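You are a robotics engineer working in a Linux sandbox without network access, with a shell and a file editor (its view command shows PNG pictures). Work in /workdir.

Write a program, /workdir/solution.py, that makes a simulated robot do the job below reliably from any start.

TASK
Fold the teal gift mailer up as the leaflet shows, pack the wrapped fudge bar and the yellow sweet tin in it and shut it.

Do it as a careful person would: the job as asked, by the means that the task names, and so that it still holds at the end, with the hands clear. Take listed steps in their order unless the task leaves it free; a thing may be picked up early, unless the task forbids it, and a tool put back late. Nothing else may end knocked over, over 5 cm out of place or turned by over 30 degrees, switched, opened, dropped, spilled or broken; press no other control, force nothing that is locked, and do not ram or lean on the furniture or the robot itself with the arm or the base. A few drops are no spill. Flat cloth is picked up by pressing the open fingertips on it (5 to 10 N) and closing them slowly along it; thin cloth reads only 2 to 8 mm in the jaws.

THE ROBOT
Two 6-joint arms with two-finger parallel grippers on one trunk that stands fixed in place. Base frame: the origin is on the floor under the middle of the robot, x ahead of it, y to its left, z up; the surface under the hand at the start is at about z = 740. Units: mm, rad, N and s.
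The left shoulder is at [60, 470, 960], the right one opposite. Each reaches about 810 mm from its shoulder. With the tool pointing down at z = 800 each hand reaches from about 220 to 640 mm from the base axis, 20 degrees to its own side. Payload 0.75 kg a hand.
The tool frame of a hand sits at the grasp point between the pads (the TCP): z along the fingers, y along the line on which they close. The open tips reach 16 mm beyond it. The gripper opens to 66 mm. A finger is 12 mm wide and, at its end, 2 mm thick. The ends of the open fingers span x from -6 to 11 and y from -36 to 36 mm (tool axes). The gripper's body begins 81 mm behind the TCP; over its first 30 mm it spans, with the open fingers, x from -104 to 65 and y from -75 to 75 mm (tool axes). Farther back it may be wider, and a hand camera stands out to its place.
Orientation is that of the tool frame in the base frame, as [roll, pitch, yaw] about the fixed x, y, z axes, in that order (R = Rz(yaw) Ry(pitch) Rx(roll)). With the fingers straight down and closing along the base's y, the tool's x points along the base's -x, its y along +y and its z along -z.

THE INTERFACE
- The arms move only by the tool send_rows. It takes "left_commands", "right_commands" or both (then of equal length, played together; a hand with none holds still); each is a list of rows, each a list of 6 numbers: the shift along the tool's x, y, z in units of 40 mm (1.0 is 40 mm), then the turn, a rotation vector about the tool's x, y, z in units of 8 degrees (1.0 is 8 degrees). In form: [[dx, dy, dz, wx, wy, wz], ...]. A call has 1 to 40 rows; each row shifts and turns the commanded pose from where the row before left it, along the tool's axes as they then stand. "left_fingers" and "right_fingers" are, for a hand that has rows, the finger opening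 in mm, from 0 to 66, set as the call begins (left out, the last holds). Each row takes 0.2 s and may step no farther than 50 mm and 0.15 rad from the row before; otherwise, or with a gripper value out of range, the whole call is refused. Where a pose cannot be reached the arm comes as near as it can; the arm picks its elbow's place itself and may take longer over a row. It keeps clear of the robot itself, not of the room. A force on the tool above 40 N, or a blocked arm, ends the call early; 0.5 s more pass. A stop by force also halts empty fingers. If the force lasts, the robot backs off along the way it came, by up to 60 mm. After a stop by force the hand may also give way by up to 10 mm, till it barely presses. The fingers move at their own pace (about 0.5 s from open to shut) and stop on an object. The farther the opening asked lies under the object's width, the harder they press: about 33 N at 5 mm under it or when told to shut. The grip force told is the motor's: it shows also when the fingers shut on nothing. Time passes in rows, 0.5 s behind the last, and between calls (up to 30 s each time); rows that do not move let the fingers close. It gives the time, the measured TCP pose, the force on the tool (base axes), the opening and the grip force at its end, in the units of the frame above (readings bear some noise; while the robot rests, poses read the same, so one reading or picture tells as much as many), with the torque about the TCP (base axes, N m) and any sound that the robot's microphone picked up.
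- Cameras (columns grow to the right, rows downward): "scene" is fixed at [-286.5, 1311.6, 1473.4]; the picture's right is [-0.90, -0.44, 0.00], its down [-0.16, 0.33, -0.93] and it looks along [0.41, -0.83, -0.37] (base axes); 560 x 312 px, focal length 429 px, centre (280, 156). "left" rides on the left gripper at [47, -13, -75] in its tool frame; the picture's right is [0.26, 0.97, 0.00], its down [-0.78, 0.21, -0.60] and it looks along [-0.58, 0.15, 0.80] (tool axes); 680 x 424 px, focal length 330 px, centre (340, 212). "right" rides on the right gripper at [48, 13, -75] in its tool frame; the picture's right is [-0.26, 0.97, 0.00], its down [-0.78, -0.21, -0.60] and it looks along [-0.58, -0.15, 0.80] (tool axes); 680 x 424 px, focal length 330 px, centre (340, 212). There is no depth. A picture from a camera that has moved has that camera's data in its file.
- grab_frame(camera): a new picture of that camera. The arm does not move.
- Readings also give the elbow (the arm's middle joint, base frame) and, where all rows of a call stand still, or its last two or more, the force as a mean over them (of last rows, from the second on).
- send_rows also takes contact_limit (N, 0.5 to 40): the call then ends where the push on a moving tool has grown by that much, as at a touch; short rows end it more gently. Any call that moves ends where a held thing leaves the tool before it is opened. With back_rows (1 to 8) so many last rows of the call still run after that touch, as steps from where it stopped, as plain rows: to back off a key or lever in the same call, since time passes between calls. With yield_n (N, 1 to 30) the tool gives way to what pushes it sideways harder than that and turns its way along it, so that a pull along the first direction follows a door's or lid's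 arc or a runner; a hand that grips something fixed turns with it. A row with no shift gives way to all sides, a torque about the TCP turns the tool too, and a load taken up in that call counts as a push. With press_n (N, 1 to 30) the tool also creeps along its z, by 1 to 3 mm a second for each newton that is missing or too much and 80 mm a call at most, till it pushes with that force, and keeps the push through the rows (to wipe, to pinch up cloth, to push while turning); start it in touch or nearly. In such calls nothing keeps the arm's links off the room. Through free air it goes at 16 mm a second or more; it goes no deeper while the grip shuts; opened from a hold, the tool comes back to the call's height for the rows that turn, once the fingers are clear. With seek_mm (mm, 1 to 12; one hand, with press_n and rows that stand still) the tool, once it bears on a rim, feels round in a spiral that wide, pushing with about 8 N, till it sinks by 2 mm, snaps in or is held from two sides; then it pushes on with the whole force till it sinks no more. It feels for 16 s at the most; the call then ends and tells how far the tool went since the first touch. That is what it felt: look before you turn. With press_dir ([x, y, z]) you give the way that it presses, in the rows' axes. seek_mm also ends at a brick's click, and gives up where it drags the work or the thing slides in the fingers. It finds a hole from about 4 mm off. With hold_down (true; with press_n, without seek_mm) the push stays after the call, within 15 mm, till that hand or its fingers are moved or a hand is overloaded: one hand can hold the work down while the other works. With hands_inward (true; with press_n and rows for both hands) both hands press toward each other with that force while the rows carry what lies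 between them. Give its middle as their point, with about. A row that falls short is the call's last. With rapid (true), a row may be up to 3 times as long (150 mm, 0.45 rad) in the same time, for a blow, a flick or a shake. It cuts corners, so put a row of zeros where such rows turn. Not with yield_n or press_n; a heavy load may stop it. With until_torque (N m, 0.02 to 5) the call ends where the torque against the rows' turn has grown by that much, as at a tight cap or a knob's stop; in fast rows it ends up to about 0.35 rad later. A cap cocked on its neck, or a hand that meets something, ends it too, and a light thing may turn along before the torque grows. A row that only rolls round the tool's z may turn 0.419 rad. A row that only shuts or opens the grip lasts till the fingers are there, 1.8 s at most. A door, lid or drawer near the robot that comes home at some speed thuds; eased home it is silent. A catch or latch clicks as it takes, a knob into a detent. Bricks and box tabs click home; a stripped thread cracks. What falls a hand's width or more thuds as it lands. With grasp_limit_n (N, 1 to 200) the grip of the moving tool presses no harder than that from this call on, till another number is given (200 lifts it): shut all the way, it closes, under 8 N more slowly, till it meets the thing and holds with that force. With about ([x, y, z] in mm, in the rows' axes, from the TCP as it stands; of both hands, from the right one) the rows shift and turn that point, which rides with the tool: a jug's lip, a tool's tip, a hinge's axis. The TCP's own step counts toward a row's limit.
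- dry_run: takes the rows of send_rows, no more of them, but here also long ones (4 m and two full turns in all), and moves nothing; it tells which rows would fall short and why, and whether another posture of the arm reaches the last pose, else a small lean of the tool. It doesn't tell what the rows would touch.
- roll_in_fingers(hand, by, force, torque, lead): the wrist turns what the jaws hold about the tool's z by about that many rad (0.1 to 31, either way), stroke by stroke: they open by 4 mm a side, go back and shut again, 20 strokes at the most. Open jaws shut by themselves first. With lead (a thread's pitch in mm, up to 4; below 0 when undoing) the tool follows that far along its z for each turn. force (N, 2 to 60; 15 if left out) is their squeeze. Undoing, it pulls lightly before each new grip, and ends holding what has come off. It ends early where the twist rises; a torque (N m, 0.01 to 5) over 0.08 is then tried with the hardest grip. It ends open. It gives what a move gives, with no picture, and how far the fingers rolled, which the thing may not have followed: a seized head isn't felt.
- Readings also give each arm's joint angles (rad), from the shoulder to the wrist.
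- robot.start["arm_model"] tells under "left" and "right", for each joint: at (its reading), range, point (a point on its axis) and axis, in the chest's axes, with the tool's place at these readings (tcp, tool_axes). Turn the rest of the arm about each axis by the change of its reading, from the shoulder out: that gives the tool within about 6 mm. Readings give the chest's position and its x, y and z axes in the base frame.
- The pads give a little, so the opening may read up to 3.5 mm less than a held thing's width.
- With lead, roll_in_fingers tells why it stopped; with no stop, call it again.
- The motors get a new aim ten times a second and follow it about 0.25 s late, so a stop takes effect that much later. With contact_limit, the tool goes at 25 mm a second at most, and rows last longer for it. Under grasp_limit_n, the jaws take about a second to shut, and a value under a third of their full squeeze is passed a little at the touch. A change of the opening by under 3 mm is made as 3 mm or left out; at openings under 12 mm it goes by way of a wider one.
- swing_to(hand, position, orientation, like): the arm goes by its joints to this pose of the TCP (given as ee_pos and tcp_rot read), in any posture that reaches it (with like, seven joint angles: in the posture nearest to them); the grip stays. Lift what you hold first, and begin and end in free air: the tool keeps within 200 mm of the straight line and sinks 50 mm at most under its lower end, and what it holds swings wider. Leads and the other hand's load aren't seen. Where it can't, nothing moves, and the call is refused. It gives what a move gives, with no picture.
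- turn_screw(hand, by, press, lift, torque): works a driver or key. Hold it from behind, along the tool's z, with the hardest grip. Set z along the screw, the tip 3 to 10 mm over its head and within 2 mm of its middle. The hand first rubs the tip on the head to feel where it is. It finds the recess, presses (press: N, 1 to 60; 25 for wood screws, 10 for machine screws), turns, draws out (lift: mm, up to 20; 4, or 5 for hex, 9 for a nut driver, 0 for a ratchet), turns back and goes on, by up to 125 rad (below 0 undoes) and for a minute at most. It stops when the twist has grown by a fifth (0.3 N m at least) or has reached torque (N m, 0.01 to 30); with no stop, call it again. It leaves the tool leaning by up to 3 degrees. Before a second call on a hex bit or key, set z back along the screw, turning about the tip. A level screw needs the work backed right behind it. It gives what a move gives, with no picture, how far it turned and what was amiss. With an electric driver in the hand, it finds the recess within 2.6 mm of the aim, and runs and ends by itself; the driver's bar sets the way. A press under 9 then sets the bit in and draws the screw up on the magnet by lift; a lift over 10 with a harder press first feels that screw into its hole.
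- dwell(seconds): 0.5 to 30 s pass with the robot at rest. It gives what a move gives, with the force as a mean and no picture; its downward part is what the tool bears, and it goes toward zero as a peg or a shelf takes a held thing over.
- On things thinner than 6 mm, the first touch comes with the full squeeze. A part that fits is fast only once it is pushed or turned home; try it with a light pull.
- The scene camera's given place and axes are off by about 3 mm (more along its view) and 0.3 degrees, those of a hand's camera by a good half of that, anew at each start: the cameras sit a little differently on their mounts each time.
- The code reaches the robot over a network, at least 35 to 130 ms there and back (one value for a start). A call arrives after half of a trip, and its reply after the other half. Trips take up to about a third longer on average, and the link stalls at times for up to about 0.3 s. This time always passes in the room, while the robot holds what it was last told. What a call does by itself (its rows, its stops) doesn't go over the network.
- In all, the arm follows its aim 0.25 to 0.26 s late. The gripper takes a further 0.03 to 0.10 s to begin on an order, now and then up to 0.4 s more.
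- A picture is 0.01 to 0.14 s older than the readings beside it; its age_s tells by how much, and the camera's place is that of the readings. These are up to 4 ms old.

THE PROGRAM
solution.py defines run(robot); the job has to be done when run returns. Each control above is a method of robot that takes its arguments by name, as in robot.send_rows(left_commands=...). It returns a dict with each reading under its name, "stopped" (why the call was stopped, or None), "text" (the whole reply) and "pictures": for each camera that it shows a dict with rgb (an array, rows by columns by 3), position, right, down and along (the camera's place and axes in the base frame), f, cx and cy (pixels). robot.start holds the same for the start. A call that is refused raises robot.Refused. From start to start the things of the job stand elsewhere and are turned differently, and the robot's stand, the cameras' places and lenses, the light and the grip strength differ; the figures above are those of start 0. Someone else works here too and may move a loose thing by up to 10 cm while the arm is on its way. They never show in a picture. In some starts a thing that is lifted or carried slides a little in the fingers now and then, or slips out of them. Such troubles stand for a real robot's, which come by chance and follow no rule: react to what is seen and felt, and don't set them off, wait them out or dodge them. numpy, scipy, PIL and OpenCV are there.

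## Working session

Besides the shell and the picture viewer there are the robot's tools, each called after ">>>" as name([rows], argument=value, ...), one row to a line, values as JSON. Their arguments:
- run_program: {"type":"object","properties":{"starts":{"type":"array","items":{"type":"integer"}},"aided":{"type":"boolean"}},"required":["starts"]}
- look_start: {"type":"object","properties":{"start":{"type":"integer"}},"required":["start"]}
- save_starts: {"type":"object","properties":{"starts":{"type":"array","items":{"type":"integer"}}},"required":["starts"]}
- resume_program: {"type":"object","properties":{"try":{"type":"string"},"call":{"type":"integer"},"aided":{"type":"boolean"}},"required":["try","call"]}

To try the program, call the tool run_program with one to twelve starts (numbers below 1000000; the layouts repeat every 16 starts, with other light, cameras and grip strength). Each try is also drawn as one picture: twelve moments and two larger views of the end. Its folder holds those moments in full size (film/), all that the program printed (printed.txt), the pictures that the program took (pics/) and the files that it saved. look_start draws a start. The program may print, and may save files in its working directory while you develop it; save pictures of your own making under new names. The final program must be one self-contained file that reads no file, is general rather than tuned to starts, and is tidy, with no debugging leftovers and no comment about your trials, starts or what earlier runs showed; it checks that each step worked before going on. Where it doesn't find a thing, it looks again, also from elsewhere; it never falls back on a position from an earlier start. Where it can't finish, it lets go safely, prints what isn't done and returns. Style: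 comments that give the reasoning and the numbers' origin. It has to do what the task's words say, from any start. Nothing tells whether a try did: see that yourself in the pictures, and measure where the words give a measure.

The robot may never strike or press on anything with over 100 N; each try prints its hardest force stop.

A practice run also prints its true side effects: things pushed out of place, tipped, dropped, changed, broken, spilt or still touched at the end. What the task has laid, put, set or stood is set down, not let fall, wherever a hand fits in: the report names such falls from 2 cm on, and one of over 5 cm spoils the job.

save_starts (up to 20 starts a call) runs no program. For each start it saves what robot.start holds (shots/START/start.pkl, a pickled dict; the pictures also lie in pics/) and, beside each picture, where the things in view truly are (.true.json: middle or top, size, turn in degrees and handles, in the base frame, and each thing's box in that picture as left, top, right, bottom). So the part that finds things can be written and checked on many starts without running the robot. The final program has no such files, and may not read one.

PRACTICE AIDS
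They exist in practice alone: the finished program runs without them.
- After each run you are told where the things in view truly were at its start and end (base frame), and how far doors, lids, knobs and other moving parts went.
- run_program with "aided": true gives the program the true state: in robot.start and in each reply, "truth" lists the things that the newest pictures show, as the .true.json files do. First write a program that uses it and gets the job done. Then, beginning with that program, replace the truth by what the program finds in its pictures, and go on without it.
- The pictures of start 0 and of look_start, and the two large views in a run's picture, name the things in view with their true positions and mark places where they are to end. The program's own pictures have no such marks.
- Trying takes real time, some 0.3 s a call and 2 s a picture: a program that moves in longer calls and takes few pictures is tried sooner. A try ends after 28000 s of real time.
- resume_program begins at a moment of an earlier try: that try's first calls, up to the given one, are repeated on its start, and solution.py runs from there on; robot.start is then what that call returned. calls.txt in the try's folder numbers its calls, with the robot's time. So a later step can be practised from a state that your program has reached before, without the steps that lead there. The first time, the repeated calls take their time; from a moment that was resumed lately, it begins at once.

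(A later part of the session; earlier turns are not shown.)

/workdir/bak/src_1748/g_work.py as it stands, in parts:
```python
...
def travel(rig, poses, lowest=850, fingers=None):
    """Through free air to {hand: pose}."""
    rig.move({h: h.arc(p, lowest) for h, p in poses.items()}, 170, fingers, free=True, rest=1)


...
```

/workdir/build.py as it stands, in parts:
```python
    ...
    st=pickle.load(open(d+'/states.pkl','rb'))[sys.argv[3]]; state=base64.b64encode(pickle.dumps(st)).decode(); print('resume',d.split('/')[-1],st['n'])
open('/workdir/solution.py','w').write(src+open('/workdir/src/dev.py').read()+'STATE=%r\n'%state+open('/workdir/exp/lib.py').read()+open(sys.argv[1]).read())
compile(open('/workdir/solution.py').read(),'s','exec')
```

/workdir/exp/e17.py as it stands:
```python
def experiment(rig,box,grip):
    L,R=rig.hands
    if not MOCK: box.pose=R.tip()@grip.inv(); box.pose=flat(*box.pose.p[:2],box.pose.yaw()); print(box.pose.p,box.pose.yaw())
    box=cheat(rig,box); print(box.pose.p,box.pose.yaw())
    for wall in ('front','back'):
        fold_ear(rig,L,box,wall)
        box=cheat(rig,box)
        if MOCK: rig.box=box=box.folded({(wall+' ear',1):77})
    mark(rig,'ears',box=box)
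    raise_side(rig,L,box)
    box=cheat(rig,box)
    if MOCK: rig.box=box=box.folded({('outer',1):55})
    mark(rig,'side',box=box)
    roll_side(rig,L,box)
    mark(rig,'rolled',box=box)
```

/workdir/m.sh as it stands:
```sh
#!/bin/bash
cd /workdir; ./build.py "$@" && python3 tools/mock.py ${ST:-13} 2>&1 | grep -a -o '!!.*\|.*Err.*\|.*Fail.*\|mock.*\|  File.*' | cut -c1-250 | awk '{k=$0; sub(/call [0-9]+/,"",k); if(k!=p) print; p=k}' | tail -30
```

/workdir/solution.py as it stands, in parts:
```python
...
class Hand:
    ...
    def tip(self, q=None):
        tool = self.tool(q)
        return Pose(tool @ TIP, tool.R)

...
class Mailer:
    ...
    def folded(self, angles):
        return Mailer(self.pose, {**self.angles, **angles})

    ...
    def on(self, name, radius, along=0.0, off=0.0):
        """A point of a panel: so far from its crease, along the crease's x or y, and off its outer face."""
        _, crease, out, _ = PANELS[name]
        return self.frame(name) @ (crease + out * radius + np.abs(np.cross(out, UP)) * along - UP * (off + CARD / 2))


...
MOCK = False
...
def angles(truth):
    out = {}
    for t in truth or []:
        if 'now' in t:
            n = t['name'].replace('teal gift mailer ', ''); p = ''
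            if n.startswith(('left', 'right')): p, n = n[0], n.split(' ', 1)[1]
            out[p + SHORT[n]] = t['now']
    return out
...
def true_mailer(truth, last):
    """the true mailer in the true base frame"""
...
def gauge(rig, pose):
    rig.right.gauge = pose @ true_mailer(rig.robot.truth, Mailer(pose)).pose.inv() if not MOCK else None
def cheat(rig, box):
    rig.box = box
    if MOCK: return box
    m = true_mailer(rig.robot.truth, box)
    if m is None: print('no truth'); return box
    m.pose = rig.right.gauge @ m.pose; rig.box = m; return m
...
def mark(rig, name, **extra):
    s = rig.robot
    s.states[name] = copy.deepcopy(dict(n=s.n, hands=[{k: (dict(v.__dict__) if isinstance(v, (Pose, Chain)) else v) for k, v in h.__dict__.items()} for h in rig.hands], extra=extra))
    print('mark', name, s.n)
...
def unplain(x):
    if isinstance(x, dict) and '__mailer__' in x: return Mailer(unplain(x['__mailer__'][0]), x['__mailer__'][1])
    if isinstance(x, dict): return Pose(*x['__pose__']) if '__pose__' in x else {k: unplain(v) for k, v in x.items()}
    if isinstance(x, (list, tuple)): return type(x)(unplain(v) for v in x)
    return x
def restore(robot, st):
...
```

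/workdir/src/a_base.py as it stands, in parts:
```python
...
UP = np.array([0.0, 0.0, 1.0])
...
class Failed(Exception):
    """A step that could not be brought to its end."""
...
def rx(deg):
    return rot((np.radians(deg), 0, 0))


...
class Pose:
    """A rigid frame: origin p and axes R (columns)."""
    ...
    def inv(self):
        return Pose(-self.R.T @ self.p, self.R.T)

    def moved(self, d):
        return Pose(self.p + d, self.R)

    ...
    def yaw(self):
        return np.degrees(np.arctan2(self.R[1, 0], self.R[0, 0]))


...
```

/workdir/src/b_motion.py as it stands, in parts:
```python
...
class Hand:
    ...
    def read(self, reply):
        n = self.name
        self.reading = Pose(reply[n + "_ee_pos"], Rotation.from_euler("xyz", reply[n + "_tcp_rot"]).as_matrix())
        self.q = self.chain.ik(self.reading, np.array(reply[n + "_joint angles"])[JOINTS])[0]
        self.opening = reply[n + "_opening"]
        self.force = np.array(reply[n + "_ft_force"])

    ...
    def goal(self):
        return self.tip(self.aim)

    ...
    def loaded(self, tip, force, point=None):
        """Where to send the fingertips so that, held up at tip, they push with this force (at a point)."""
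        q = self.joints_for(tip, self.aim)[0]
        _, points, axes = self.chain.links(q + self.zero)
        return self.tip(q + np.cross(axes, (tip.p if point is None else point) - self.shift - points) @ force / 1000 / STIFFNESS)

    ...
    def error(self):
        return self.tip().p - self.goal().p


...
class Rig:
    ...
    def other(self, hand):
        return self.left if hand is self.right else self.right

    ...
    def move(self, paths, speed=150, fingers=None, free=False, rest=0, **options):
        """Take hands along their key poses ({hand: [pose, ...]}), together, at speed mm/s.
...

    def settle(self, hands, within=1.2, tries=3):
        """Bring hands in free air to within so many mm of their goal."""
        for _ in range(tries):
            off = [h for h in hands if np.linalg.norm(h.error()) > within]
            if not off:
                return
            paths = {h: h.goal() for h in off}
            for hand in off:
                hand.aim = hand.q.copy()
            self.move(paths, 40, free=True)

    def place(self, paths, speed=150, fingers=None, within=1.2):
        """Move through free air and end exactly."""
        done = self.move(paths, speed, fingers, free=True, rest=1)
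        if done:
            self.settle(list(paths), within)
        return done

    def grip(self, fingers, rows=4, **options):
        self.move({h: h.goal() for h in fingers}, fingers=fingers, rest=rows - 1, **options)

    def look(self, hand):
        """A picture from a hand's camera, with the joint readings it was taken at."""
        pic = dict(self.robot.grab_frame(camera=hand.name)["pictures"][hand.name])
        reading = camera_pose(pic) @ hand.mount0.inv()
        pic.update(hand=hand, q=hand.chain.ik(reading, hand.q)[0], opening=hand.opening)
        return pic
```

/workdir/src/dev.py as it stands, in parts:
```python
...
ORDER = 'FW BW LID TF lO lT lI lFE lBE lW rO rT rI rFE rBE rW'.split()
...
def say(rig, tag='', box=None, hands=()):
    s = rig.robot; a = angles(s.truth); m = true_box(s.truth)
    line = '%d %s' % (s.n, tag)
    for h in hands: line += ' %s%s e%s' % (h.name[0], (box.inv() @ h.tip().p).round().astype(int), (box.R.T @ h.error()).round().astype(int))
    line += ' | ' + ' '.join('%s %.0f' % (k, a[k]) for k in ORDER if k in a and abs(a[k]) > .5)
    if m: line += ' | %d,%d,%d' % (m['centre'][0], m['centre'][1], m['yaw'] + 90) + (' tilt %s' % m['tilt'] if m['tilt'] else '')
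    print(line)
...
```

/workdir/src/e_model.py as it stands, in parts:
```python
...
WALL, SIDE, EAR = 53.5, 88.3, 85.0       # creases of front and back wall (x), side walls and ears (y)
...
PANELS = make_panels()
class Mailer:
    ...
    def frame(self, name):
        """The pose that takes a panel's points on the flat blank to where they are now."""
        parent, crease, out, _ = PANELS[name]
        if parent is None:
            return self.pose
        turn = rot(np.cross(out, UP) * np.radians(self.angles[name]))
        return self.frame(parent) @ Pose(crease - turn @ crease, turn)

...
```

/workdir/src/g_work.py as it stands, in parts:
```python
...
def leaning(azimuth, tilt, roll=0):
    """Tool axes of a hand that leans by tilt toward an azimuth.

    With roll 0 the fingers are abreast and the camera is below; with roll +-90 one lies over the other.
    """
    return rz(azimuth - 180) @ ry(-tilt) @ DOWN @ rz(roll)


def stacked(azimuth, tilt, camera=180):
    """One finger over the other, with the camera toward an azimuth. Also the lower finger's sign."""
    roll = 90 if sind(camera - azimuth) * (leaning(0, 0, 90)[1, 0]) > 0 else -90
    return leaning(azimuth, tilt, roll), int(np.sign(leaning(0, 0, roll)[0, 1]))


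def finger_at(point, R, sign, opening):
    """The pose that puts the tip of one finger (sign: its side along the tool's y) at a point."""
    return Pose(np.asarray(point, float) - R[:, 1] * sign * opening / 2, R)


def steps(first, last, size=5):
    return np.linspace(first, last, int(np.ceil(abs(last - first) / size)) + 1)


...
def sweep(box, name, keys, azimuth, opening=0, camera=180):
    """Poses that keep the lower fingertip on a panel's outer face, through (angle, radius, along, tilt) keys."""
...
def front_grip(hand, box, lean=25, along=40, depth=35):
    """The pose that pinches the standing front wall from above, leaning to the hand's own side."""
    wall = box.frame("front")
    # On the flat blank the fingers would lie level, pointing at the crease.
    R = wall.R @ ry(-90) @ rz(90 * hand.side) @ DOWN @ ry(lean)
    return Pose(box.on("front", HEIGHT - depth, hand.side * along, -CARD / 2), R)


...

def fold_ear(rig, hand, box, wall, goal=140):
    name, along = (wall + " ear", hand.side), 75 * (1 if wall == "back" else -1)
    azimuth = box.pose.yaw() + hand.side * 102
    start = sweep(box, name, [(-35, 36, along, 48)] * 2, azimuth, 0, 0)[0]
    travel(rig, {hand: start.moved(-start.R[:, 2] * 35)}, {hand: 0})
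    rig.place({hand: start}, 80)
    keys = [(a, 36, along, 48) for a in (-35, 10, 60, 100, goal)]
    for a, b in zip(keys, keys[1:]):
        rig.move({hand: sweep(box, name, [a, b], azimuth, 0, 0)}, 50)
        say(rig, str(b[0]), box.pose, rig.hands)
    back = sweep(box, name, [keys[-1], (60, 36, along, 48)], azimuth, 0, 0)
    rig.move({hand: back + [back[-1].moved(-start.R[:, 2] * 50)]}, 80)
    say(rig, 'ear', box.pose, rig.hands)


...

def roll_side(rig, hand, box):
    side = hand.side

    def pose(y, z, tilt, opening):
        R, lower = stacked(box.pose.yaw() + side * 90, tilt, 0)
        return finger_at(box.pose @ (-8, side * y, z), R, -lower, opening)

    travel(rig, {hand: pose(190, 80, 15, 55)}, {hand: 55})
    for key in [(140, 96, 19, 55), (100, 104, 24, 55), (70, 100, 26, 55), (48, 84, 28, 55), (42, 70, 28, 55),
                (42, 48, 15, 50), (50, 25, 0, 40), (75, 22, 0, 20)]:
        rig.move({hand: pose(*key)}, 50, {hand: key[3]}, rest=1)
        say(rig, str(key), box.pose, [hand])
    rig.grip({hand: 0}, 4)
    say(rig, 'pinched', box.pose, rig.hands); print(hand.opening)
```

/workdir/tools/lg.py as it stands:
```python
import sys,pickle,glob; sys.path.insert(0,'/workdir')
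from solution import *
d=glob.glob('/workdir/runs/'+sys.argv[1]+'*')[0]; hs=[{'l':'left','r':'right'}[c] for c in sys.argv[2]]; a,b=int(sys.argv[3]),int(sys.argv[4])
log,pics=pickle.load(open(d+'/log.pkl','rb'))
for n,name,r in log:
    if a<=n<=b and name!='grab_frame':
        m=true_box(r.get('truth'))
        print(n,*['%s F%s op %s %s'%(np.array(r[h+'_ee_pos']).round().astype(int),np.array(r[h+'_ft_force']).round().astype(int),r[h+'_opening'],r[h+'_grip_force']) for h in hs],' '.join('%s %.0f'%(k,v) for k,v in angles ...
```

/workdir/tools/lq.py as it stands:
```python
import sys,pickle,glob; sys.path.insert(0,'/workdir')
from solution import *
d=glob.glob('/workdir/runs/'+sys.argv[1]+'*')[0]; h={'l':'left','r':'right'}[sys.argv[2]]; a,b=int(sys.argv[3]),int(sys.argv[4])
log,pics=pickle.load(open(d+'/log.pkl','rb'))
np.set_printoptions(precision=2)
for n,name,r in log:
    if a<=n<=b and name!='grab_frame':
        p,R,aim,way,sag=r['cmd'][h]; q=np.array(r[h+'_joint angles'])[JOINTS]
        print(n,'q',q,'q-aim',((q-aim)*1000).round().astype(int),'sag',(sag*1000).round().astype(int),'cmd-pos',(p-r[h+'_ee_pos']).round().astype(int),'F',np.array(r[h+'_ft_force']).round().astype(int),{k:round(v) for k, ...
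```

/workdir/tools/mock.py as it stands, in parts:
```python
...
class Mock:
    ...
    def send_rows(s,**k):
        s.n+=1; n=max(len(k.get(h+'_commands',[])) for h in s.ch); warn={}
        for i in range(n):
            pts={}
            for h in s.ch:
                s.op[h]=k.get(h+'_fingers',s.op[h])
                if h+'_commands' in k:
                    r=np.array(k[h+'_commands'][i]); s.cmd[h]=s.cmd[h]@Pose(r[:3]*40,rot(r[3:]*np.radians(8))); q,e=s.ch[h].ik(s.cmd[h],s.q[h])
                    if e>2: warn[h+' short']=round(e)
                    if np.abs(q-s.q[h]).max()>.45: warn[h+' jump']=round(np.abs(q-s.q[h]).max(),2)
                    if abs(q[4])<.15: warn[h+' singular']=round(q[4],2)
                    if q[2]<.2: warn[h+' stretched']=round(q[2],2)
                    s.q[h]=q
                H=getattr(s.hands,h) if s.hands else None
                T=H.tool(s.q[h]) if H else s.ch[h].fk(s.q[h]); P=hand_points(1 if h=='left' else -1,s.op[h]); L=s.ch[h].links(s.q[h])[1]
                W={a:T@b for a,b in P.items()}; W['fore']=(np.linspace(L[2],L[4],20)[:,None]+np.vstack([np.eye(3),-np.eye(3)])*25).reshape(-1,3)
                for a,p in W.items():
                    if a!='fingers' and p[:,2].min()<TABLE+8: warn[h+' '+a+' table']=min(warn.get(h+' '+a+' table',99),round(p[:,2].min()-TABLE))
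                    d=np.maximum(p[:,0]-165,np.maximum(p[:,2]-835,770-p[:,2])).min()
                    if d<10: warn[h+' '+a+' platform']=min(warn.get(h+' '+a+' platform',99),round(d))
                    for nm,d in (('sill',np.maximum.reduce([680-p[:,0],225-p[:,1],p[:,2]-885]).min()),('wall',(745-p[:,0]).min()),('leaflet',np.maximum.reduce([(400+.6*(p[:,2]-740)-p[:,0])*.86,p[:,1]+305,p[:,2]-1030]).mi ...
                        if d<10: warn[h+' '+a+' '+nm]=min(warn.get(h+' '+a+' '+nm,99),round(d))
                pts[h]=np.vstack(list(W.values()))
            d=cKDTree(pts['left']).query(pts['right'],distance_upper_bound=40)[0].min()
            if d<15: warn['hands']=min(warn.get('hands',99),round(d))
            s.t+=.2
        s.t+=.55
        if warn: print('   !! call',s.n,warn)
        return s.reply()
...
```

```bash
cd /workdir && python3 - <<'EOF'
p='/workdir/src/b_motion.py'; s=open(p).read()
a=s.index('    def settle('); b=s.index('    def grip(')
s=s[:a]+'''    def place(self, paths, speed=150, fingers=None, within=1.2):
        """Move through free air and end within so many mm of the goal."""
        sag = {h: h.sag.copy() for h in paths}
        done = self.move(paths, speed, fingers, free=True, rest=1)
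        for _ in range(3):
            off = {h: np.linalg.norm(h.error()) for h in paths if np.linalg.norm(h.error()) > within}
            if not off or not done:
                break
            goals = {h: h.goal() for h in off}
            for hand in off:
                hand.aim = hand.q.copy()
            # a hand that gets no nearer is not sagging: it is held up by something
            done = self.move(goals, 40, free=True) and all(np.linalg.norm(h.error()) < max(5, 0.7 * off[h]) for h in off)
        if not done:
            for hand in paths:
                hand.sag = sag[hand]
            raise Failed("a hand was held up on its way")

'''+s[b:]
open(p,'w').write(s)
p='/workdir/src/g_work.py'; s=open(p).read()
a=s.index('def fold_ear('); b=s.index('def roll_side(')
s=s[:a]+'''def fold_ear(rig, hand, box, wall, goal=152):
    name, back = (wall + " ear", hand.side), 1 if wall == "back" else -1

    def path(*keys):
        poses = []
        for angle in steps(*keys):
            radius, height, tilt, azimuth = (np.interp(angle, (0, 90, 150), v) for v in (
                (40, 37, 37), (30, 18, 14), (58, 52, 50), (100, 100, 90 + 18 * back)))
            poses += sweep(box, name, [(angle, radius, back * (WALL + height), tilt)] * 2, box.pose.yaw() + hand.side * azimuth, 0, 0)
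        return poses

    start = path(-32, -32)[0]
    travel(rig, {hand: start.moved(-start.R[:, 2] * 35)}, {hand: 0})
    rig.place({hand: start}, 80)
    keys = (-32, 10, 60, 100, goal)
    for a, b in zip(keys, keys[1:]):
        rig.move({hand: path(a, b)}, 50)
        say(rig, str(b), box.pose, [hand])
    away = path(goal, 60)
    rig.move({hand: away + [away[-1].moved(-start.R[:, 2] * 50)]}, 80)
    say(rig, 'ear', box.pose, rig.hands)


def raise_side(rig, hand, box):
    holder, side = rig.other(hand), hand.side
    grip, azimuth = holder.goal(), box.pose.yaw() + side * 90
    R, lower = stacked(azimuth, 60)
    start = finger_at(box.pose @ (0, side * 232, 5), R, lower, 66)
    travel(rig, {hand: start.moved(UP * 40)}, {hand: 66})
    rig.place({hand: start}, 60)
    edge = box.pose @ Pose((0, -side * SIDE, 0), np.eye(3))
    rig.move({holder: edge @ Pose((0, 0, 1), rx(side * 5)) @ edge.inv() @ grip}, 40)
    say(rig, 'lifted', box.pose, rig.hands)
    rig.move({hand: [finger_at(box.pose @ (0, side * y, z), R, lower, 66) for y, z in ((210, 5), (190, 9))]}, 40)
    say(rig, 'under', box.pose, rig.hands)
    rig.move({holder: [grip, holder.loaded(grip, -UP * 14)]}, 30)
    keys = [(5, 102, 0, 60), (30, 104, 0, 60), (60, 106, 0, 60), (90, 106, 0, 60), (115, 106, 0, 60)]
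    for a, b in zip(keys, keys[1:]):
        say(rig, str(a[0]), box.pose, [hand])
        rig.move({hand: sweep(box, ("outer", side), [a, b], azimuth, 66)}, 60)
    say(rig, 'up', box.pose, [hand])
    rig.move({hand: sweep(box, ("outer", side), [keys[-1], (60, 112, 0, 60), (45, 160, 0, 60)], azimuth, 66)}, 80)
    say(rig, 'side', box.pose, [hand])


'''+s[b:]
open(p,'w').write(s)
p='/workdir/src/dev.py'; s=open(p).read()
s=s.replace("    line += ' | ' + ' '.join('%s %.0f' % (k, a[k]) for k in ORDER if k in a and abs(a[k]) > .5)",
"    seen = s.__dict__.setdefault('seen', {}); new = [k for k in ORDER if k in a and abs(a[k] - seen.get(k, 0)) > 1]; seen.update({k: a[k] for k in new})\n    line += ' | ' + ' '.join('%s %.0f' % (k, a[k]) for k in new)")
open(p,'w').write(s)
EOF
cat >> tools/mock.py <<'EOF'
EOF
python3 - <<'EOF'
p='/workdir/tools/mock.py'; s=open(p).read()
s=s.replace("            d=cKDTree(pts['left'])","""            if s.hands and s.hands.box and os.environ.get('BOX'):
                for h in s.ch:
                    if h+'_commands' not in k: continue
                    for n in PANELS:
                        o=PANELS[n][3]; loc=s.hands.box.frame(n).inv()@body[h]; near=loc[(np.abs(loc[:,2]-1.4)<12)&(loc[:,:2]>o.min(0)[:2]-12).all(1)&(loc[:,:2]<o.max(0)[:2]+12).all(1)]
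                        for p in near:
                            d=np.hypot(max(0,-cv2.pointPolygonTest(o[:,:2].astype('f4'),(float(p[0]),float(p[1])),True)),p[2]-1.4)
                            if d<12: warn[h,n]=min(warn.get((h,n),99),round(d))
            d=cKDTree(pts['left'])""")
s=s.replace("                pts[h]=np.vstack","                body[h]=np.vstack([v for a,v in W.items() if a!='fingers'])\n                pts[h]=np.vstack").replace("            pts={}\n","            pts={}; body={}\n")
s=s.replace("n=max(len(k.get","cnt=max(len(k.get").replace("for i in range(n):","for i in range(cnt):")
open(p,'w').write(s)
EOF
BOX=1 ./m.sh exp/e17.py 033 turned
```

```text
resume 033_start13 180
!! call 210 {('left', ('inner', 1)): 6}
!! call 211 {('left', ('inner', 1)): 10}
!! call 212 {('left', ('inner', 1)): 12}
mock time 76 s, 214 calls
```

>>> resume_program(try="033_start13", call=180, aided=true)

```text
start 13: the program ran to its end; ended at 537 s after 11 calls; force stops 0; side effects: giftbox front is still touched; giftbox left back ear is still touched; picture: runs/035_start13/film.png
truly, at the start (base frame, mm): teal gift mailer middle [327.0, -157.0, 741.0], turned -77.0 degrees; wrapped fudge bar middle [303.0, 149.0, 749.0], turned 3.0 degrees; teal gift mailer inside top [331.0, -156.0, 743.0], turned -77.0 degrees; yellow sweet tin middle [497.0, 104.0, 749.0], turned 19.0 degrees; teal gift mailer left inner wall middle [285.0, 24.0, 741.0], turned to 0.0 degrees (shut 90.0, open 0.0); teal gift mailer left wall top middle [293.0, -8.0, 741.0], turned to 0.0 degrees (shut 90.0, open 0.0); teal gift mailer left back ear middle [383.0, -33.0, 741.0], turned to 0.0 degrees (shut 90.0, open 0.0); teal gift mailer left outer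 wall middle [300.0, -41.0, 741.0], turned to -0.0 degrees (shut 90.0, open 0.0); teal gift mailer right outer wall middle [354.0, -273.0, 741.0], turned to -0.0 degrees (shut 90.0, open 0.0); teal gift mailer right wall top middle [361.0, -306.0, 741.0], turned to 0.0 degrees (shut 90.0, open 0.0); teal gift mailer right back ear middle [432.0, -244.0, 741.0], turned to 0.0 degrees (shut 90.0, open 0.0); teal gift mailer right inner wall middle [369.0, -338.0, 741.0], turned to 0.0 degrees (shut 90.0, open 0.0); teal gift mailer left lid wing middle [467.0, -23.0, 741.0], turned to 0.0 degrees (shut 90.0, open 0.0); teal gift mailer right front ear middle [271.0, -281.0, 741.0], turned to -0.0 degrees (shut 90.0, open 0.0); teal gift mailer back wall middle [409.0, -138.0, 741.0], turned to -0.0 degrees (shut 90.0, open 0.0); teal gift mailer left front ear middle [222.0, -70.0, 741.0], turned to -0.0 degrees (shut 90.0, open 0.0)
truly, at the end (base frame, mm): teal gift mailer middle [393.0, -28.0, 743.0], turned -92.0 degrees; wrapped fudge bar middle [252.0, 289.0, 749.0], turned -91.0 degrees; teal gift mailer inside top [397.0, -28.0, 744.0], turned -92.0 degrees; yellow sweet tin middle [329.0, 307.0, 749.0], turned -91.0 degrees; teal gift mailer left back ear middle [466.0, 78.0, 766.0], turned to -13.9 degrees (shut 90.0, open 0.0); teal gift mailer front wall middle [335.0, -26.0, 774.0], turned to 79.8 degrees (shut 90.0, open 0.0); teal gift mailer right front ear middle [330.0, -134.0, 772.0], turned to -5.8 degrees (shut 90.0, open 0.0); teal gift mailer left lid wing middle [491.0, 69.0, 847.0], turned to 0.2 degrees (shut 90.0, open 0.0); teal gift mailer left wall top middle [397.0, 125.0, 743.0], turned to -0.0 degrees (shut 90.0, open 0.0); teal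 gift mailer left outer wall middle [396.0, 91.0, 743.0], turned to 0.7 degrees (shut 90.0, open 0.0); teal gift mailer right outer wall middle [390.0, -147.0, 743.0], turned to 0.4 degrees (shut 90.0, open 0.0); teal gift mailer left inner wall middle [398.0, 158.0, 744.0], turned to -0.0 degrees (shut 90.0, open 0.0); teal gift mailer right wall top middle [389.0, -181.0, 743.0], turned to -0.1 degrees (shut 90.0, open 0.0); teal gift mailer left front ear middle [360.0, 65.0, 776.0], turned to 73.2 degrees (shut 90.0, open 0.0); teal gift mailer back wall middle [458.0, -29.0, 770.0], turned to 69.4 degrees (shut 90.0, open 0.0); teal gift mailer right back ear middle [458.0, -138.0, 767.0], turned to -8.6 degrees (shut 90.0, open 0.0)
truly, parts that move: teal gift mailer left inner wall turns from 90 (shut) to 0 (open) degrees: 0 at the start, 0 to 0 on the way, -0 at the end; teal gift mailer left wall top turns from 90 (shut) to 0 (open) degrees: 0 at the start, 0 to 0 on the way, -0 at the end; teal gift mailer left back ear turns from 90 (shut) to 0 (open) degrees: 0 at the start, -16.4 to 0 on the way, -13.9 at the end; teal gift mailer left outer wall turns from 90 (shut) to 0 (open) degrees: -0 at the start, -0 to 0.8 on the way, 0.7 at the end; teal gift mailer right outer wall turns from 90 (shut) to 0 (open) degrees: -0 at the start, -0 to 0.4 on the way, 0.4 at the end; teal gift mailer right wall top turns from 90 (shut) to 0 (open) degrees: 0 at the start, -0.1 to 0 on the way, -0.1 at the end; teal gift mailer right back ear turns from 90 (shut) to 0 (open) degrees: 0 at the start, -8.6 to 0 on the way, -8.6 at the end; teal gift mailer right inner wall turns from 90 (shut) to 0 (open) degrees: 0 at the start, 0 to 0 on the way, -0 at the end
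[399.7 -21.  740. ] 0.12261952903545882
[400.4 -21.3 740. ] -0.3537756347261513
184 10 l[-56 124  30] e[-2 -1  0] | FW 80 BW 80 lFE 13 lBE -9 rFE -6 rBE -9 | 395,-27,-1 tilt 1
185 60 l[-25 108  28] e[1 2 0] | lFE 56 | 396,-28,-2 tilt 1
186 100 l[-15  85  25] e[5 4 0] | lFE 92 | 396,-28,-2 tilt 1
187 152 l[-30  57  19] e[7 4 0] | lFE 144 | 394,-27,-1 tilt 1
188 ear l[-31 148  56] e[3 0 1] r[-60 -40  28] e[-2 -1  1] | lFE 73 | 394,-27,-1 tilt 1
Traceback (most recent call last):
  File "solution.py", line 1221, in run
    try: experiment(rig, **extra)
         ~~~~~~~~~~^^^^^^^^^^^^^^
  File "solution.py", line 1255, in experiment
    fold_ear(rig,L,box,wall)
    ~~~~~~~~^^^^^^^^^^^^^^^^
  File "solution.py", line 1065, in fold_ear
    rig.place({hand: start}, 80)
    ~~~~~~~~~^^^^^^^^^^^^^^^^^^^
  File "solution.py", line 349, in place
    raise Failed("a hand was held up on its way")
<run_path>.Failed: a hand was held up on its way
```

View /workdir/runs/035_start13/film.png

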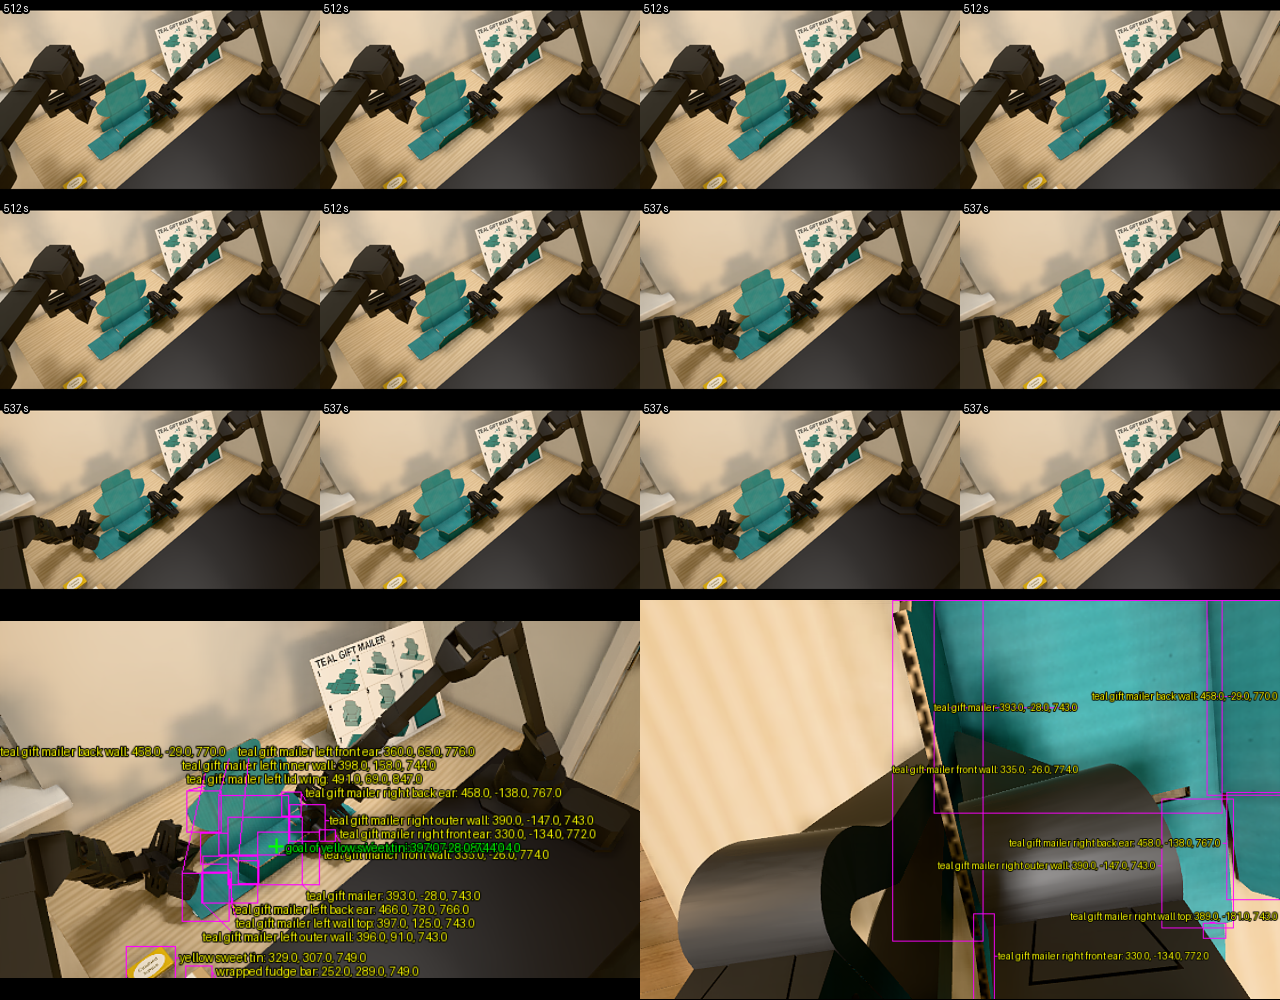

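```bash
cd /workdir && python3 tools/lq.py 035 l 188 191 BW lW lBE; python3 tools/lg.py 035 l 188 191 | cut -c1-50; ls runs/035_start13 runs/035_start13/pics | head -30
```

```text
188 q [0.55 0.5  2.2  2.01 0.7  2.08] q-aim [-3 -2 -3  4 -6  1] sag [ -9  16   0 -15  -1   9] cmd-pos [1 3 3] F [ 5 -4 -6] {'lBE': -9, 'BW': 79, 'lW': 0}
189 q [0.39 0.71 1.81 1.73 0.79 2.31] q-aim [-7 -8  7  2 -3  2] sag [ -9  16   0 -15  -1   9] cmd-pos [ 4  2 -4] F [-8  2  4] {'lBE': -9, 'lW': 0, 'BW': 79}
190 q [0.43 0.8  1.7  1.77 0.76 2.33] q-aim [-23  -1 -10  -2   0   9] sag [ -5  22  -6 -17   2   7] cmd-pos [ -9 -10  -7] F [-5  8  5] {'lBE': -16, 'lW': 0, 'BW': 72}
191 q [0.44 0.8  1.71 1.78 0.76 2.31] q-aim [-22  -1  -4  14   0  -9] sag [ 11  22   1 -18   3   2] cmd-pos [-21 -14 -11] F [6 4 4] {'lBE': -14, 'lW': 0, 'BW': 69}
188 [374 142 809] F[ 5 -4 -6] op 0.0 22.8 FW 80 rF
189 [481 143 801] F[-8  2  4] op 0.0 23.7 FW 79 rF
190 [496 119 784] F[-5  8  5] op 0.0 23.4 lBE -16 
191 [496 119 783] F[6 4 4] op 0.0 22.7 lBE -14 FW 
runs/035_start13:
calls.txt
film
film.png
log.pkl
pics
printed.txt
solution.py
states.pkl

runs/035_start13/pics:
227_left.json
227_left.png
```

```bash
cd /workdir && cat > tools/ld.py <<'EOF'
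import sys,pickle,glob,base64,os; sys.path.insert(0,'/workdir'); sys.path.insert(0,'/workdir/tools')
from solution import *
def load(run,mark=None,src=None):
    d=glob.glob('/workdir/runs/'+run+'*')[0]; log,pics=pickle.load(open(d+'/log.pkl','rb'))
    rig=extra=None
    if mark:
        st=pickle.load(open(glob.glob('/workdir/runs/'+(src or run)+'*')[0]+'/states.pkl','rb'))[mark]
        class Rb: start={}; Refused=None
        rig,extra=restore(Rb,unplain(st))
    return rig,extra,log,pics
EOF
python3 - <<'EOF'
import sys; sys.path.insert(0,'tools')
from ld import *
rig,ex,log,pics=load('035','turned','033'); L=rig.left; box=ex['box']
print(np.degrees(L.zero),L.shift)
for n,name,r in log:
    if n>=188:
        L.read(r); b=true_mailer(r['truth'],box); b.pose=rig.right.gauge@b.pose; t=b.pose.inv()@L.tip(); g=b.pose.inv()@L.tip(r['cmd']['left'][2])
        print(n,t.p,g.p,t.R[:,2].round(2).tolist(),t.R[:,0].round(2).tolist(),b.pose.inv()@b.on(('back ear',1),48,83))
EOF
```

```text
[ 0.6  0.5 -0.6 -3.3  0.2  0.2] [-0.4  1.2  0. ]
188 [-29.1 148.5  56. ] [-32.1 148.7  55.1] [0.15, -0.8, -0.59] [0.98, 0.18, 0.0] [ 67.3 132.3  28.8]
189 [ 78.1 149.6  46.7] [ 76.8 146.6  45.2] [0.15, -0.83, -0.53] [0.98, 0.18, -0.0] [ 67.3 132.3  28.8]
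190 [ 92.3 127.4  29.3] [ 81.1 119.   26.6] [0.18, -0.83, -0.53] [0.98, 0.21, 0.0] [ 76.7 130.7  24.9]
191 [ 91.8 128.   28.5] [ 80.9 119.5  26.6] [0.19, -0.83, -0.52] [0.98, 0.21, 0.01] [ 76.  131.2  24.5]
```

View /workdir/runs/035_start13/pics/227_left.png

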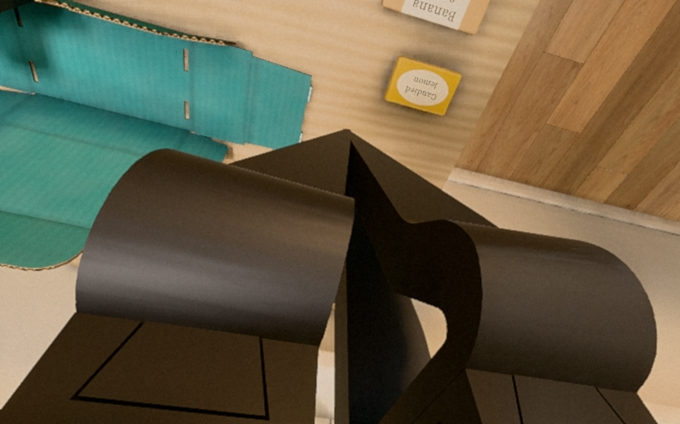

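```bash
cd /workdir && python3 - <<'EOF'
p='/workdir/src/g_work.py'; s=open(p).read()
s=s.replace("""(0, 90, 150), v) for v in (
                (40, 37, 37), (30, 18, 14), (58, 52, 50), (100, 100, 90 + 18 * back)))""","""(-42, 0, 90, 150), v) for v in (
                (50, 38, 37, 37), (32, 30, 18, 14), (58, 58, 52, 50), (92, 95, 100, 90 + 18 * back)))""")
s=s.replace("path(-32, -32)","path(-42, -42)").replace("keys = (-32, 10,","keys = (-42, 10,").replace("goal=152","goal=158")
open(p,'w').write(s)
EOF
BOX=1 ./m.sh exp/e17.py 033 turned
```

```text
resume 033_start13 180
!! call 210 {('left', ('inner', 1)): 6}
!! call 211 {('left', ('inner', 1)): 10}
!! call 212 {('left', ('inner', 1)): 12}
mock time 78 s, 214 calls
```

>>> resume_program(try="033_start13", call=180, aided=true)

```text
start 13: the program ran to its end; ended at 598 s after 37 calls; force stops 0; side effects: giftbox front is still touched; giftbox left side is still touched; giftbox left inner is still touched; picture: runs/036_start13/film.png
truly, at the start (base frame, mm): teal gift mailer middle [327.0, -157.0, 741.0], turned -77.0 degrees; wrapped fudge bar middle [303.0, 149.0, 749.0], turned 3.0 degrees; teal gift mailer inside top [331.0, -156.0, 743.0], turned -77.0 degrees; yellow sweet tin middle [497.0, 104.0, 749.0], turned 19.0 degrees; teal gift mailer left inner wall middle [285.0, 24.0, 741.0], turned to 0.0 degrees (shut 90.0, open 0.0); teal gift mailer left wall top middle [293.0, -8.0, 741.0], turned to 0.0 degrees (shut 90.0, open 0.0); teal gift mailer left back ear middle [383.0, -33.0, 741.0], turned to 0.0 degrees (shut 90.0, open 0.0); teal gift mailer left outer wall middle [300.0, -41.0, 741.0], turned to -0.0 degrees (shut 90.0, open 0.0); teal gift mailer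 right outer wall middle [354.0, -273.0, 741.0], turned to -0.0 degrees (shut 90.0, open 0.0); teal gift mailer right wall top middle [361.0, -306.0, 741.0], turned to 0.0 degrees (shut 90.0, open 0.0); teal gift mailer right back ear middle [432.0, -244.0, 741.0], turned to 0.0 degrees (shut 90.0, open 0.0); teal gift mailer right inner wall middle [369.0, -338.0, 741.0], turned to 0.0 degrees (shut 90.0, open 0.0); teal gift mailer left lid wing middle [467.0, -23.0, 741.0], turned to 0.0 degrees (shut 90.0, open 0.0); teal gift mailer right front ear middle [271.0, -281.0, 741.0], turned to -0.0 degrees (shut 90.0, open 0.0); teal gift mailer back wall middle [409.0, -138.0, 741.0], turned to -0.0 degrees (shut 90.0, open 0.0); teal gift mailer left front ear middle [222.0, -70.0, 741.0], turned to -0.0 degrees (shut 90.0, open 0.0)
truly, at the end (base frame, mm): teal gift mailer middle [395.0, -27.0, 741.0], turned -91.0 degrees; wrapped fudge bar middle [252.0, 289.0, 749.0], turned -91.0 degrees; teal gift mailer inside top [399.0, -27.0, 743.0], turned -91.0 degrees; yellow sweet tin middle [329.0, 307.0, 749.0], turned -91.0 degrees; teal gift mailer left inner wall middle [396.0, 48.0, 778.0], turned to 117.0 degrees (shut 90.0, open 0.0); teal gift mailer left outer wall middle [397.0, 61.0, 772.0], turned to 89.8 degrees (shut 90.0, open 0.0); teal gift mailer left wall top middle [397.0, 58.0, 805.0], turned to 47.4 degrees (shut 90.0, open 0.0); teal gift mailer left front ear middle [361.0, 59.0, 774.0], turned to 89.5 degrees (shut 90.0, open 0.0); teal gift mailer left back ear middle [435.0, 57.0, 776.0], turned to 89.4 degrees (shut 90.0, open 0.0); teal gift mailer front wall middle [336.0, -26.0, 771.0], turned to 80.2 degrees (shut 90.0, open 0.0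); teal gift mailer right front ear middle [331.0, -134.0, 770.0], turned to -5.7 degrees (shut 90.0, open 0.0); teal gift mailer right outer wall middle [392.0, -146.0, 742.0], turned to 0.8 degrees (shut 90.0, open 0.0); teal gift mailer back wall middle [456.0, -29.0, 771.0], turned to 74.1 degrees (shut 90.0, open 0.0); teal gift mailer left lid wing middle [481.0, 70.0, 851.0], turned to 0.1 degrees (shut 90.0, open 0.0); teal gift mailer right wall top middle [391.0, -180.0, 742.0], turned to 0.6 degrees (shut 90.0, open 0.0); teal gift mailer lid middle [478.0, -29.0, 850.0], turned to 0.5 degrees (shut 90.0, open 0.0)
truly, parts that move: teal gift mailer left inner wall turns from 90 (shut) to 0 (open) degrees: 0 at the start, 0 to 117 on the way, 117 at the end; teal gift mailer left wall top turns from 90 (shut) to 0 (open) degrees: 0 at the start, 0 to 64 on the way, 47.4 at the end; teal gift mailer left back ear turns from 90 (shut) to 0 (open) degrees: 0 at the start, -8.6 to 159.4 on the way, 89.4 at the end; teal gift mailer left outer wall turns from 90 (shut) to 0 (open) degrees: -0 at the start, -0 to 93 on the way, 89.8 at the end; teal gift mailer right outer wall turns from 90 (shut) to 0 (open) degrees: -0 at the start, -0 to 3.9 on the way, 0.8 at the end; teal gift mailer right wall top turns from 90 (shut) to 0 (open) degrees: 0 at the start, -0.1 to 0.7 on the way, 0.6 at the end; teal gift mailer right back ear turns from 90 (shut) to 0 (open) degrees: 0 at the start, -8.6 to 0 on the way, -8 at the end; teal gift mailer right inner wall turns from 90 (shut) to 0 (open) degrees: 0 at the start, 0 to 0.3 on the way, 0.3 at the end
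[399.7 -21.  740. ] 0.12261952903545882
[400.4 -21.3 740. ] -0.3537756347261513
186 10 l[-57 124  30] e[-2  2 -1] | FW 80 BW 80 lFE 13 lBE -9 rFE -6 rBE -9 | 395,-27,-1 tilt 1
187 60 l[-29 107  27] e[-2  2 -1] | lFE 54 | 396,-28,-2 tilt 1
188 100 l[-17  86  23] e[ 3  5 -2] | lFE 92 | 396,-28,-2 tilt 1
189 158 l[-35  57  17] e[ 6  5 -1] | lFE 151 | 394,-27,-1 tilt 1
190 ear l[-28 149  55] e[0 0 0] r[-60 -40  28] e[-2 -1  1] | lFE 77 | 393,-26,-1 tilt 1
193 10 l[ 61 126  31] e[6 3 1] | BW 85 lBE 13 | 393,-26,-1 tilt 2
194 60 l[ 32 109  29] e[5 3 0] | BW 91 lBE 53 | 393,-26,-1 tilt 1
195 100 l[23 83 25] e[3 2 0] | BW 82 lBE 99 | 393,-26,-1 tilt 2
196 158 l[41 51 18] e[0 0 0] | BW 73 lBE 159 | 394,-27,-1 tilt 2
197 ear l[ 27 148  54] e[ 2  0 -1] r[-58 -40  29] e[-2 -1  2] | lBE 81 | 394,-27,-1 tilt 2
mark ears 197
200 lifted l[  1 215  34] e[1 0 0] r[-56 -42  32] e[ 0 -1  0] | rO 4 | 396,-27,-1 tilt 5
201 under l[  0 173  38] e[0 0 1] r[-56 -42  32] e[ 0 -1  0] |  | 396,-27,-1 tilt 5
202 5 l[  1 173  39] e[ 1 -1  2] | lO 7 lT 3 lI 3 rO 1 | 394,-27,-1
203 30 l[  0 164  79] e[ 0  1 -2] | FW 82 lO 24 lT 6 lI 5 | 394,-27,-1 tilt 1
204 60 l[  1 129 119] e[ 1  3 -2] | FW 80 lO 54 lFE 80 | 394,-27,-1
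205 90 l[  3  75 136] e[3 2 0] | lO 84 lFE 88 lBE 87 | 394,-27,-1
206 up l[  7  33 127] e[7 5 0] | TF 15 lO 93 lT 33 lI 12 lFE 107 lBE 100 | 394,-27,-1
207 side l[  2 187 142] e[2 1 0] | lO 45 lT 13 lI 1 lFE 77 | 394,-27,-1
mark side 207
209 (140, 96, 19, 55) l[ -6 168  89] e[2 2 2] | lO 57 lT 17 lI 3 lFE 81 lBE 81 | 394,-27,-1
210 (100, 104, 24, 55) l[ -5 127  93] e[3 2 0] | lO 75 lT 19 lI 4 lFE 86 lBE 84 | 394,-27,-1
211 (70, 100, 26, 55) l[-5 98 89] e[3 3 1] | lO 90 lT 21 lFE 90 lBE 91 | 394,-27,-1
212 (48, 84, 28, 55) l[-4 76 72] e[4 4 1] | lO 93 lT 46 lI 12 lFE 107 lBE 101 | 394,-27,-1
213 (42, 70, 28, 55) l[-3 68 60] e[5 2 3] | lT 61 lI 16 lBE 104 | 395,-27,-1
214 (42, 48, 15, 50) l[-2 66 47] e[6 0 5] | lT 64 lI 43 lFE 101 | 395,-27,-1
215 (50, 25, 0, 40) l[ 0 69 31] e[ 8 -1  6] | lO 92 lT 54 lI 83 lFE 99 lBE 98 | 395,-28,-2
216 (75, 22, 0, 20) l[-1 79 32] e[ 7 -6 10] | lO 89 lT 48 lI 109 lFE 89 lBE 89 | 395,-28,-1
217 pinched l[-1 82 31] e[ 7 -3  9] r[-58 -40  26] e[ 8  9 17] | lI 117 | 395,-27,-1
16.6
mark rolled 217
```

```bash
cd /workdir && cat >> src/g_work.py <<'EOF'


def stand_back(rig, hand, box, goal=97):
    """Bring back wall and lid upright with the pad of an open finger, reaching in behind the wing."""
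    def pose(angle):
        R = leaning(box.pose.yaw() + hand.side * 90, 70)
        return finger_at(box.folded({"back": angle}).on("lid", 65, hand.side * 66), R, hand.side, 66)

    start = pose(box.angles["back"] - 14)
    travel(rig, {hand: start.moved(-start.R[:, 2] * 85)}, {hand: 66})
    rig.move({hand: [start] + [pose(a) for a in steps(box.angles["back"] - 14, goal)]}, 70, rest=1)
    say(rig, 'stood', box.pose, [hand])
    rig.move({hand: [pose(70), pose(70).moved(-start.R[:, 2] * 85)]}, 90)
    say(rig, 'off', box.pose, [hand])
EOF
cat > exp/e17.py <<'EOF'
def experiment(rig,box):
    L,R=rig.hands
    box=cheat(rig,box)
    rig.place({R:front_grip(R,box.folded({'front':87}))},30,within=2)
    stand_back(rig,L,box)
    box=cheat(rig,box)
    raise_side(rig,L,box)
    box=cheat(rig,box)
    if MOCK: rig.box=box=box.folded({('outer',1):55})
    mark(rig,'side',box=box)
    roll_side(rig,L,box)
    mark(rig,'rolled',box=box)
EOF
BOX=1 ./m.sh exp/e17.py 036 ears; python3 - <<'EOF'
import sys; sys.path.insert(0,'/workdir')
from solution import *
print(leaning(90,70)[:,1], leaning(-90,70)[:,1])
EOF
```

```text
resume 036_start13 197
!! call 217 {('left', ('inner', 1)): 6}
!! call 218 {('left', ('inner', 1)): 10}
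!! call 219 {('left', ('inner', 1)): 12}
mock time 57 s, 221 calls
[1. 0. 0.] [-1. -0.  0.]
```

>>> resume_program(try="036_start13", call=197, aided=true)

```text
start 13: the program ran to its end; ended at 610 s after 25 calls; force stops 0; side effects: giftbox front is still touched; giftbox left side is still touched; giftbox left inner is still touched; picture: runs/037_start13/film.png
truly, at the start (base frame, mm): teal gift mailer middle [327.0, -157.0, 741.0], turned -77.0 degrees; wrapped fudge bar middle [303.0, 149.0, 749.0], turned 3.0 degrees; teal gift mailer inside top [331.0, -156.0, 743.0], turned -77.0 degrees; yellow sweet tin middle [497.0, 104.0, 749.0], turned 19.0 degrees; teal gift mailer left inner wall middle [285.0, 24.0, 741.0], turned to 0.0 degrees (shut 90.0, open 0.0); teal gift mailer left wall top middle [293.0, -8.0, 741.0], turned to 0.0 degrees (shut 90.0, open 0.0); teal gift mailer left back ear middle [383.0, -33.0, 741.0], turned to 0.0 degrees (shut 90.0, open 0.0); teal gift mailer left outer wall middle [300.0, -41.0, 741.0], turned to -0.0 degrees (shut 90.0, open 0.0); teal gift mailer right outer wall middle [354.0, -273.0, 741.0], turned to -0.0 degrees (shut 90.0, open 0.0); teal gift mailer right wall top middle [361.0, -306.0, 741.0], turned to 0.0 degrees (shut 90.0, open 0.0); teal gift mailer right back ear middle [432.0, -244.0, 741.0], turned to 0.0 degrees (shut 90.0, open 0.0); teal gift mailer right inner wall middle [369.0, -338.0, 741.0], turned to 0.0 degrees (shut 90.0, open 0.0); teal gift mailer left lid wing middle [467.0, -23.0, 741.0], turned to 0.0 degrees (shut 90.0, open 0.0); teal gift mailer right front ear middle [271.0, -281.0, 741.0], turned to -0.0 degrees (shut 90.0, open 0.0);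 teal gift mailer back wall middle [409.0, -138.0, 741.0], turned to -0.0 degrees (shut 90.0, open 0.0); teal gift mailer left front ear middle [222.0, -70.0, 741.0], turned to -0.0 degrees (shut 90.0, open 0.0)
truly, at the end (base frame, mm): teal gift mailer middle [395.0, -30.0, 741.0], turned -93.0 degrees; wrapped fudge bar middle [252.0, 289.0, 749.0], turned -91.0 degrees; teal gift mailer inside top [399.0, -31.0, 743.0], turned -93.0 degrees; yellow sweet tin middle [329.0, 307.0, 749.0], turned -91.0 degrees; teal gift mailer left inner wall middle [399.0, 51.0, 775.0], turned to 111.6 degrees (shut 90.0, open 0.0); teal gift mailer left outer wall middle [399.0, 58.0, 772.0], turned to 90.0 degrees (shut 90.0, open 0.0); teal gift mailer left wall top middle [399.0, 54.0, 804.0], turned to 68.4 degrees (shut 90.0, open 0.0); teal gift mailer left front ear middle [367.0, 56.0, 772.0], turned to 89.5 degrees (shut 90.0, open 0.0); teal gift mailer left back ear middle [434.0, 53.0, 774.0], turned to 89.5 degrees (shut 90.0, open 0.0); teal gift mailer front wall middle [340.0, -28.0, 772.0], turned to 86.2 degrees (shut 90.0, open 0.0); teal gift mailer right front ear middle [333.0, -136.0, 770.0], turned to -5.7 degrees (shut 90.0, open 0.0); teal gift mailer right outer wall middle [390.0, -149.0, 742.0], turned to 0.7 degrees (shut 90.0, open 0.0); teal gift mailer left lid wing middle [469.0, 66.0, 854.0], turned to 0.1 degrees (shut 90.0, open 0.0); teal gift mailer back wall middle [453.0, -33.0, 772.0], turned to 81.5 degrees (shut 90.0, open 0.0); teal gift mailer right wall top middle [388.0, -183.0, 742.0], turned to 0.1 degrees (shut 90.0, open 0.0); teal gift mailer right back ear middle [452.0, -141.0, 770.0], turned to -8.6 degrees (shut 90.0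, open 0.0)
truly, parts that move: teal gift mailer left inner wall turns from 90 (shut) to 0 (open) degrees: 0 at the start, 0 to 111.6 on the way, 111.6 at the end; teal gift mailer left wall top turns from 90 (shut) to 0 (open) degrees: 0 at the start, 0 to 77.4 on the way, 68.4 at the end; teal gift mailer left back ear turns from 90 (shut) to 0 (open) degrees: 0 at the start, -8.6 to 159.4 on the way, 89.5 at the end; teal gift mailer left outer wall turns from 90 (shut) to 0 (open) degrees: -0 at the start, -0.1 to 90.4 on the way, 90 at the end; teal gift mailer right outer wall turns from 90 (shut) to 0 (open) degrees: -0 at the start, -0 to 4.5 on the way, 0.7 at the end; teal gift mailer right wall top turns from 90 (shut) to 0 (open) degrees: 0 at the start, -0.1 to 0.1 on the way, 0.1 at the end; teal gift mailer right back ear turns from 90 (shut) to 0 (open) degrees: 0 at the start, -8.6 to 0 on the way, -8.6 at the end; teal gift mailer right inner wall turns from 90 (shut) to 0 (open) degrees: 0 at the start, 0 to 0 on the way, 0 at the end
200 stood l[ 12  66 128] e[6 0 2] | FW 88 BW 93 LID 4 TF 15 lFE 77 lBE 81 rFE -6 rBE -9 | 394,-26,-1 tilt 1
201 off l[ 67 148 148] e[ 3  2 -1] | BW 84 LID 1 | 395,-26,-1
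205 lifted l[  0 215  34] e[0 0 0] r[-55 -43  32] e[0 0 0] | FW 86 BW 82 rO 4 | 396,-28,-2 tilt 5
206 under l[  0 173  38] e[0 0 1] r[-55 -43  32] e[0 0 0] |  | 396,-29,-2 tilt 5
207 5 l[  1 173  39] e[ 1 -1  1] | lO 7 lT 3 lI 3 rO 1 | 395,-29,-2
208 30 l[  0 164  78] e[ 0  2 -2] | FW 88 lO 23 lT 7 lI 6 | 395,-29,-2 tilt 1
209 60 l[  1 128 119] e[ 1  2 -2] | FW 86 lO 52 lFE 84 | 395,-29,-2
210 90 l[  5  75 136] e[5 2 0] | lO 83 lFE 88 lBE 88 | 395,-29,-2
211 up l[  7  33 127] e[7 4 0] | lO 90 lT 37 lI 12 lFE 90 lBE 90 | 395,-29,-2
212 side l[  3 187 142] e[3 1 0] | BW 80 lT 15 lI 1 lFE 82 | 395,-29,-2
mark side 212
214 (140, 96, 19, 55) l[ -6 167  88] e[2 1 1] | lO 56 lT 18 lI 3 lFE 84 lBE 81 | 394,-29,-2
215 (100, 104, 24, 55) l[ -6 126  94] e[2 1 1] | BW 79 lO 75 lT 20 lFE 87 lBE 86 | 394,-29,-2
216 (70, 100, 26, 55) l[-5 97 89] e[3 2 1] | lO 90 lT 23 lI 4 lFE 90 lBE 90 | 394,-29,-2
217 (48, 84, 28, 55) l[-4 75 73] e[4 3 2] | lT 49 lI 12 | 394,-29,-2
218 (42, 70, 28, 55) l[-4 68 60] e[4 2 3] | lT 58 lI 22 lBE 92 | 394,-29,-2
219 (42, 48, 15, 50) l[-2 66 46] e[6 0 4] | BW 80 lT 74 lI 34 lBE 95 | 394,-29,-2
220 (50, 25, 0, 40) l[-2 69 31] e[ 6 -1  6] | lT 77 lI 60 | 395,-30,-2
221 (75, 22, 0, 20) l[-2 82 28] e[ 6 -3  6] | lO 89 lT 76 lI 92 lBE 89 | 395,-31,-3
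222 pinched l[-2 84 28] e[ 6 -1  6] r[-55 -41  26] e[ 8  9 17] | BW 82 lT 68 lI 112 | 395,-30,-3
8.3
mark rolled 222
```

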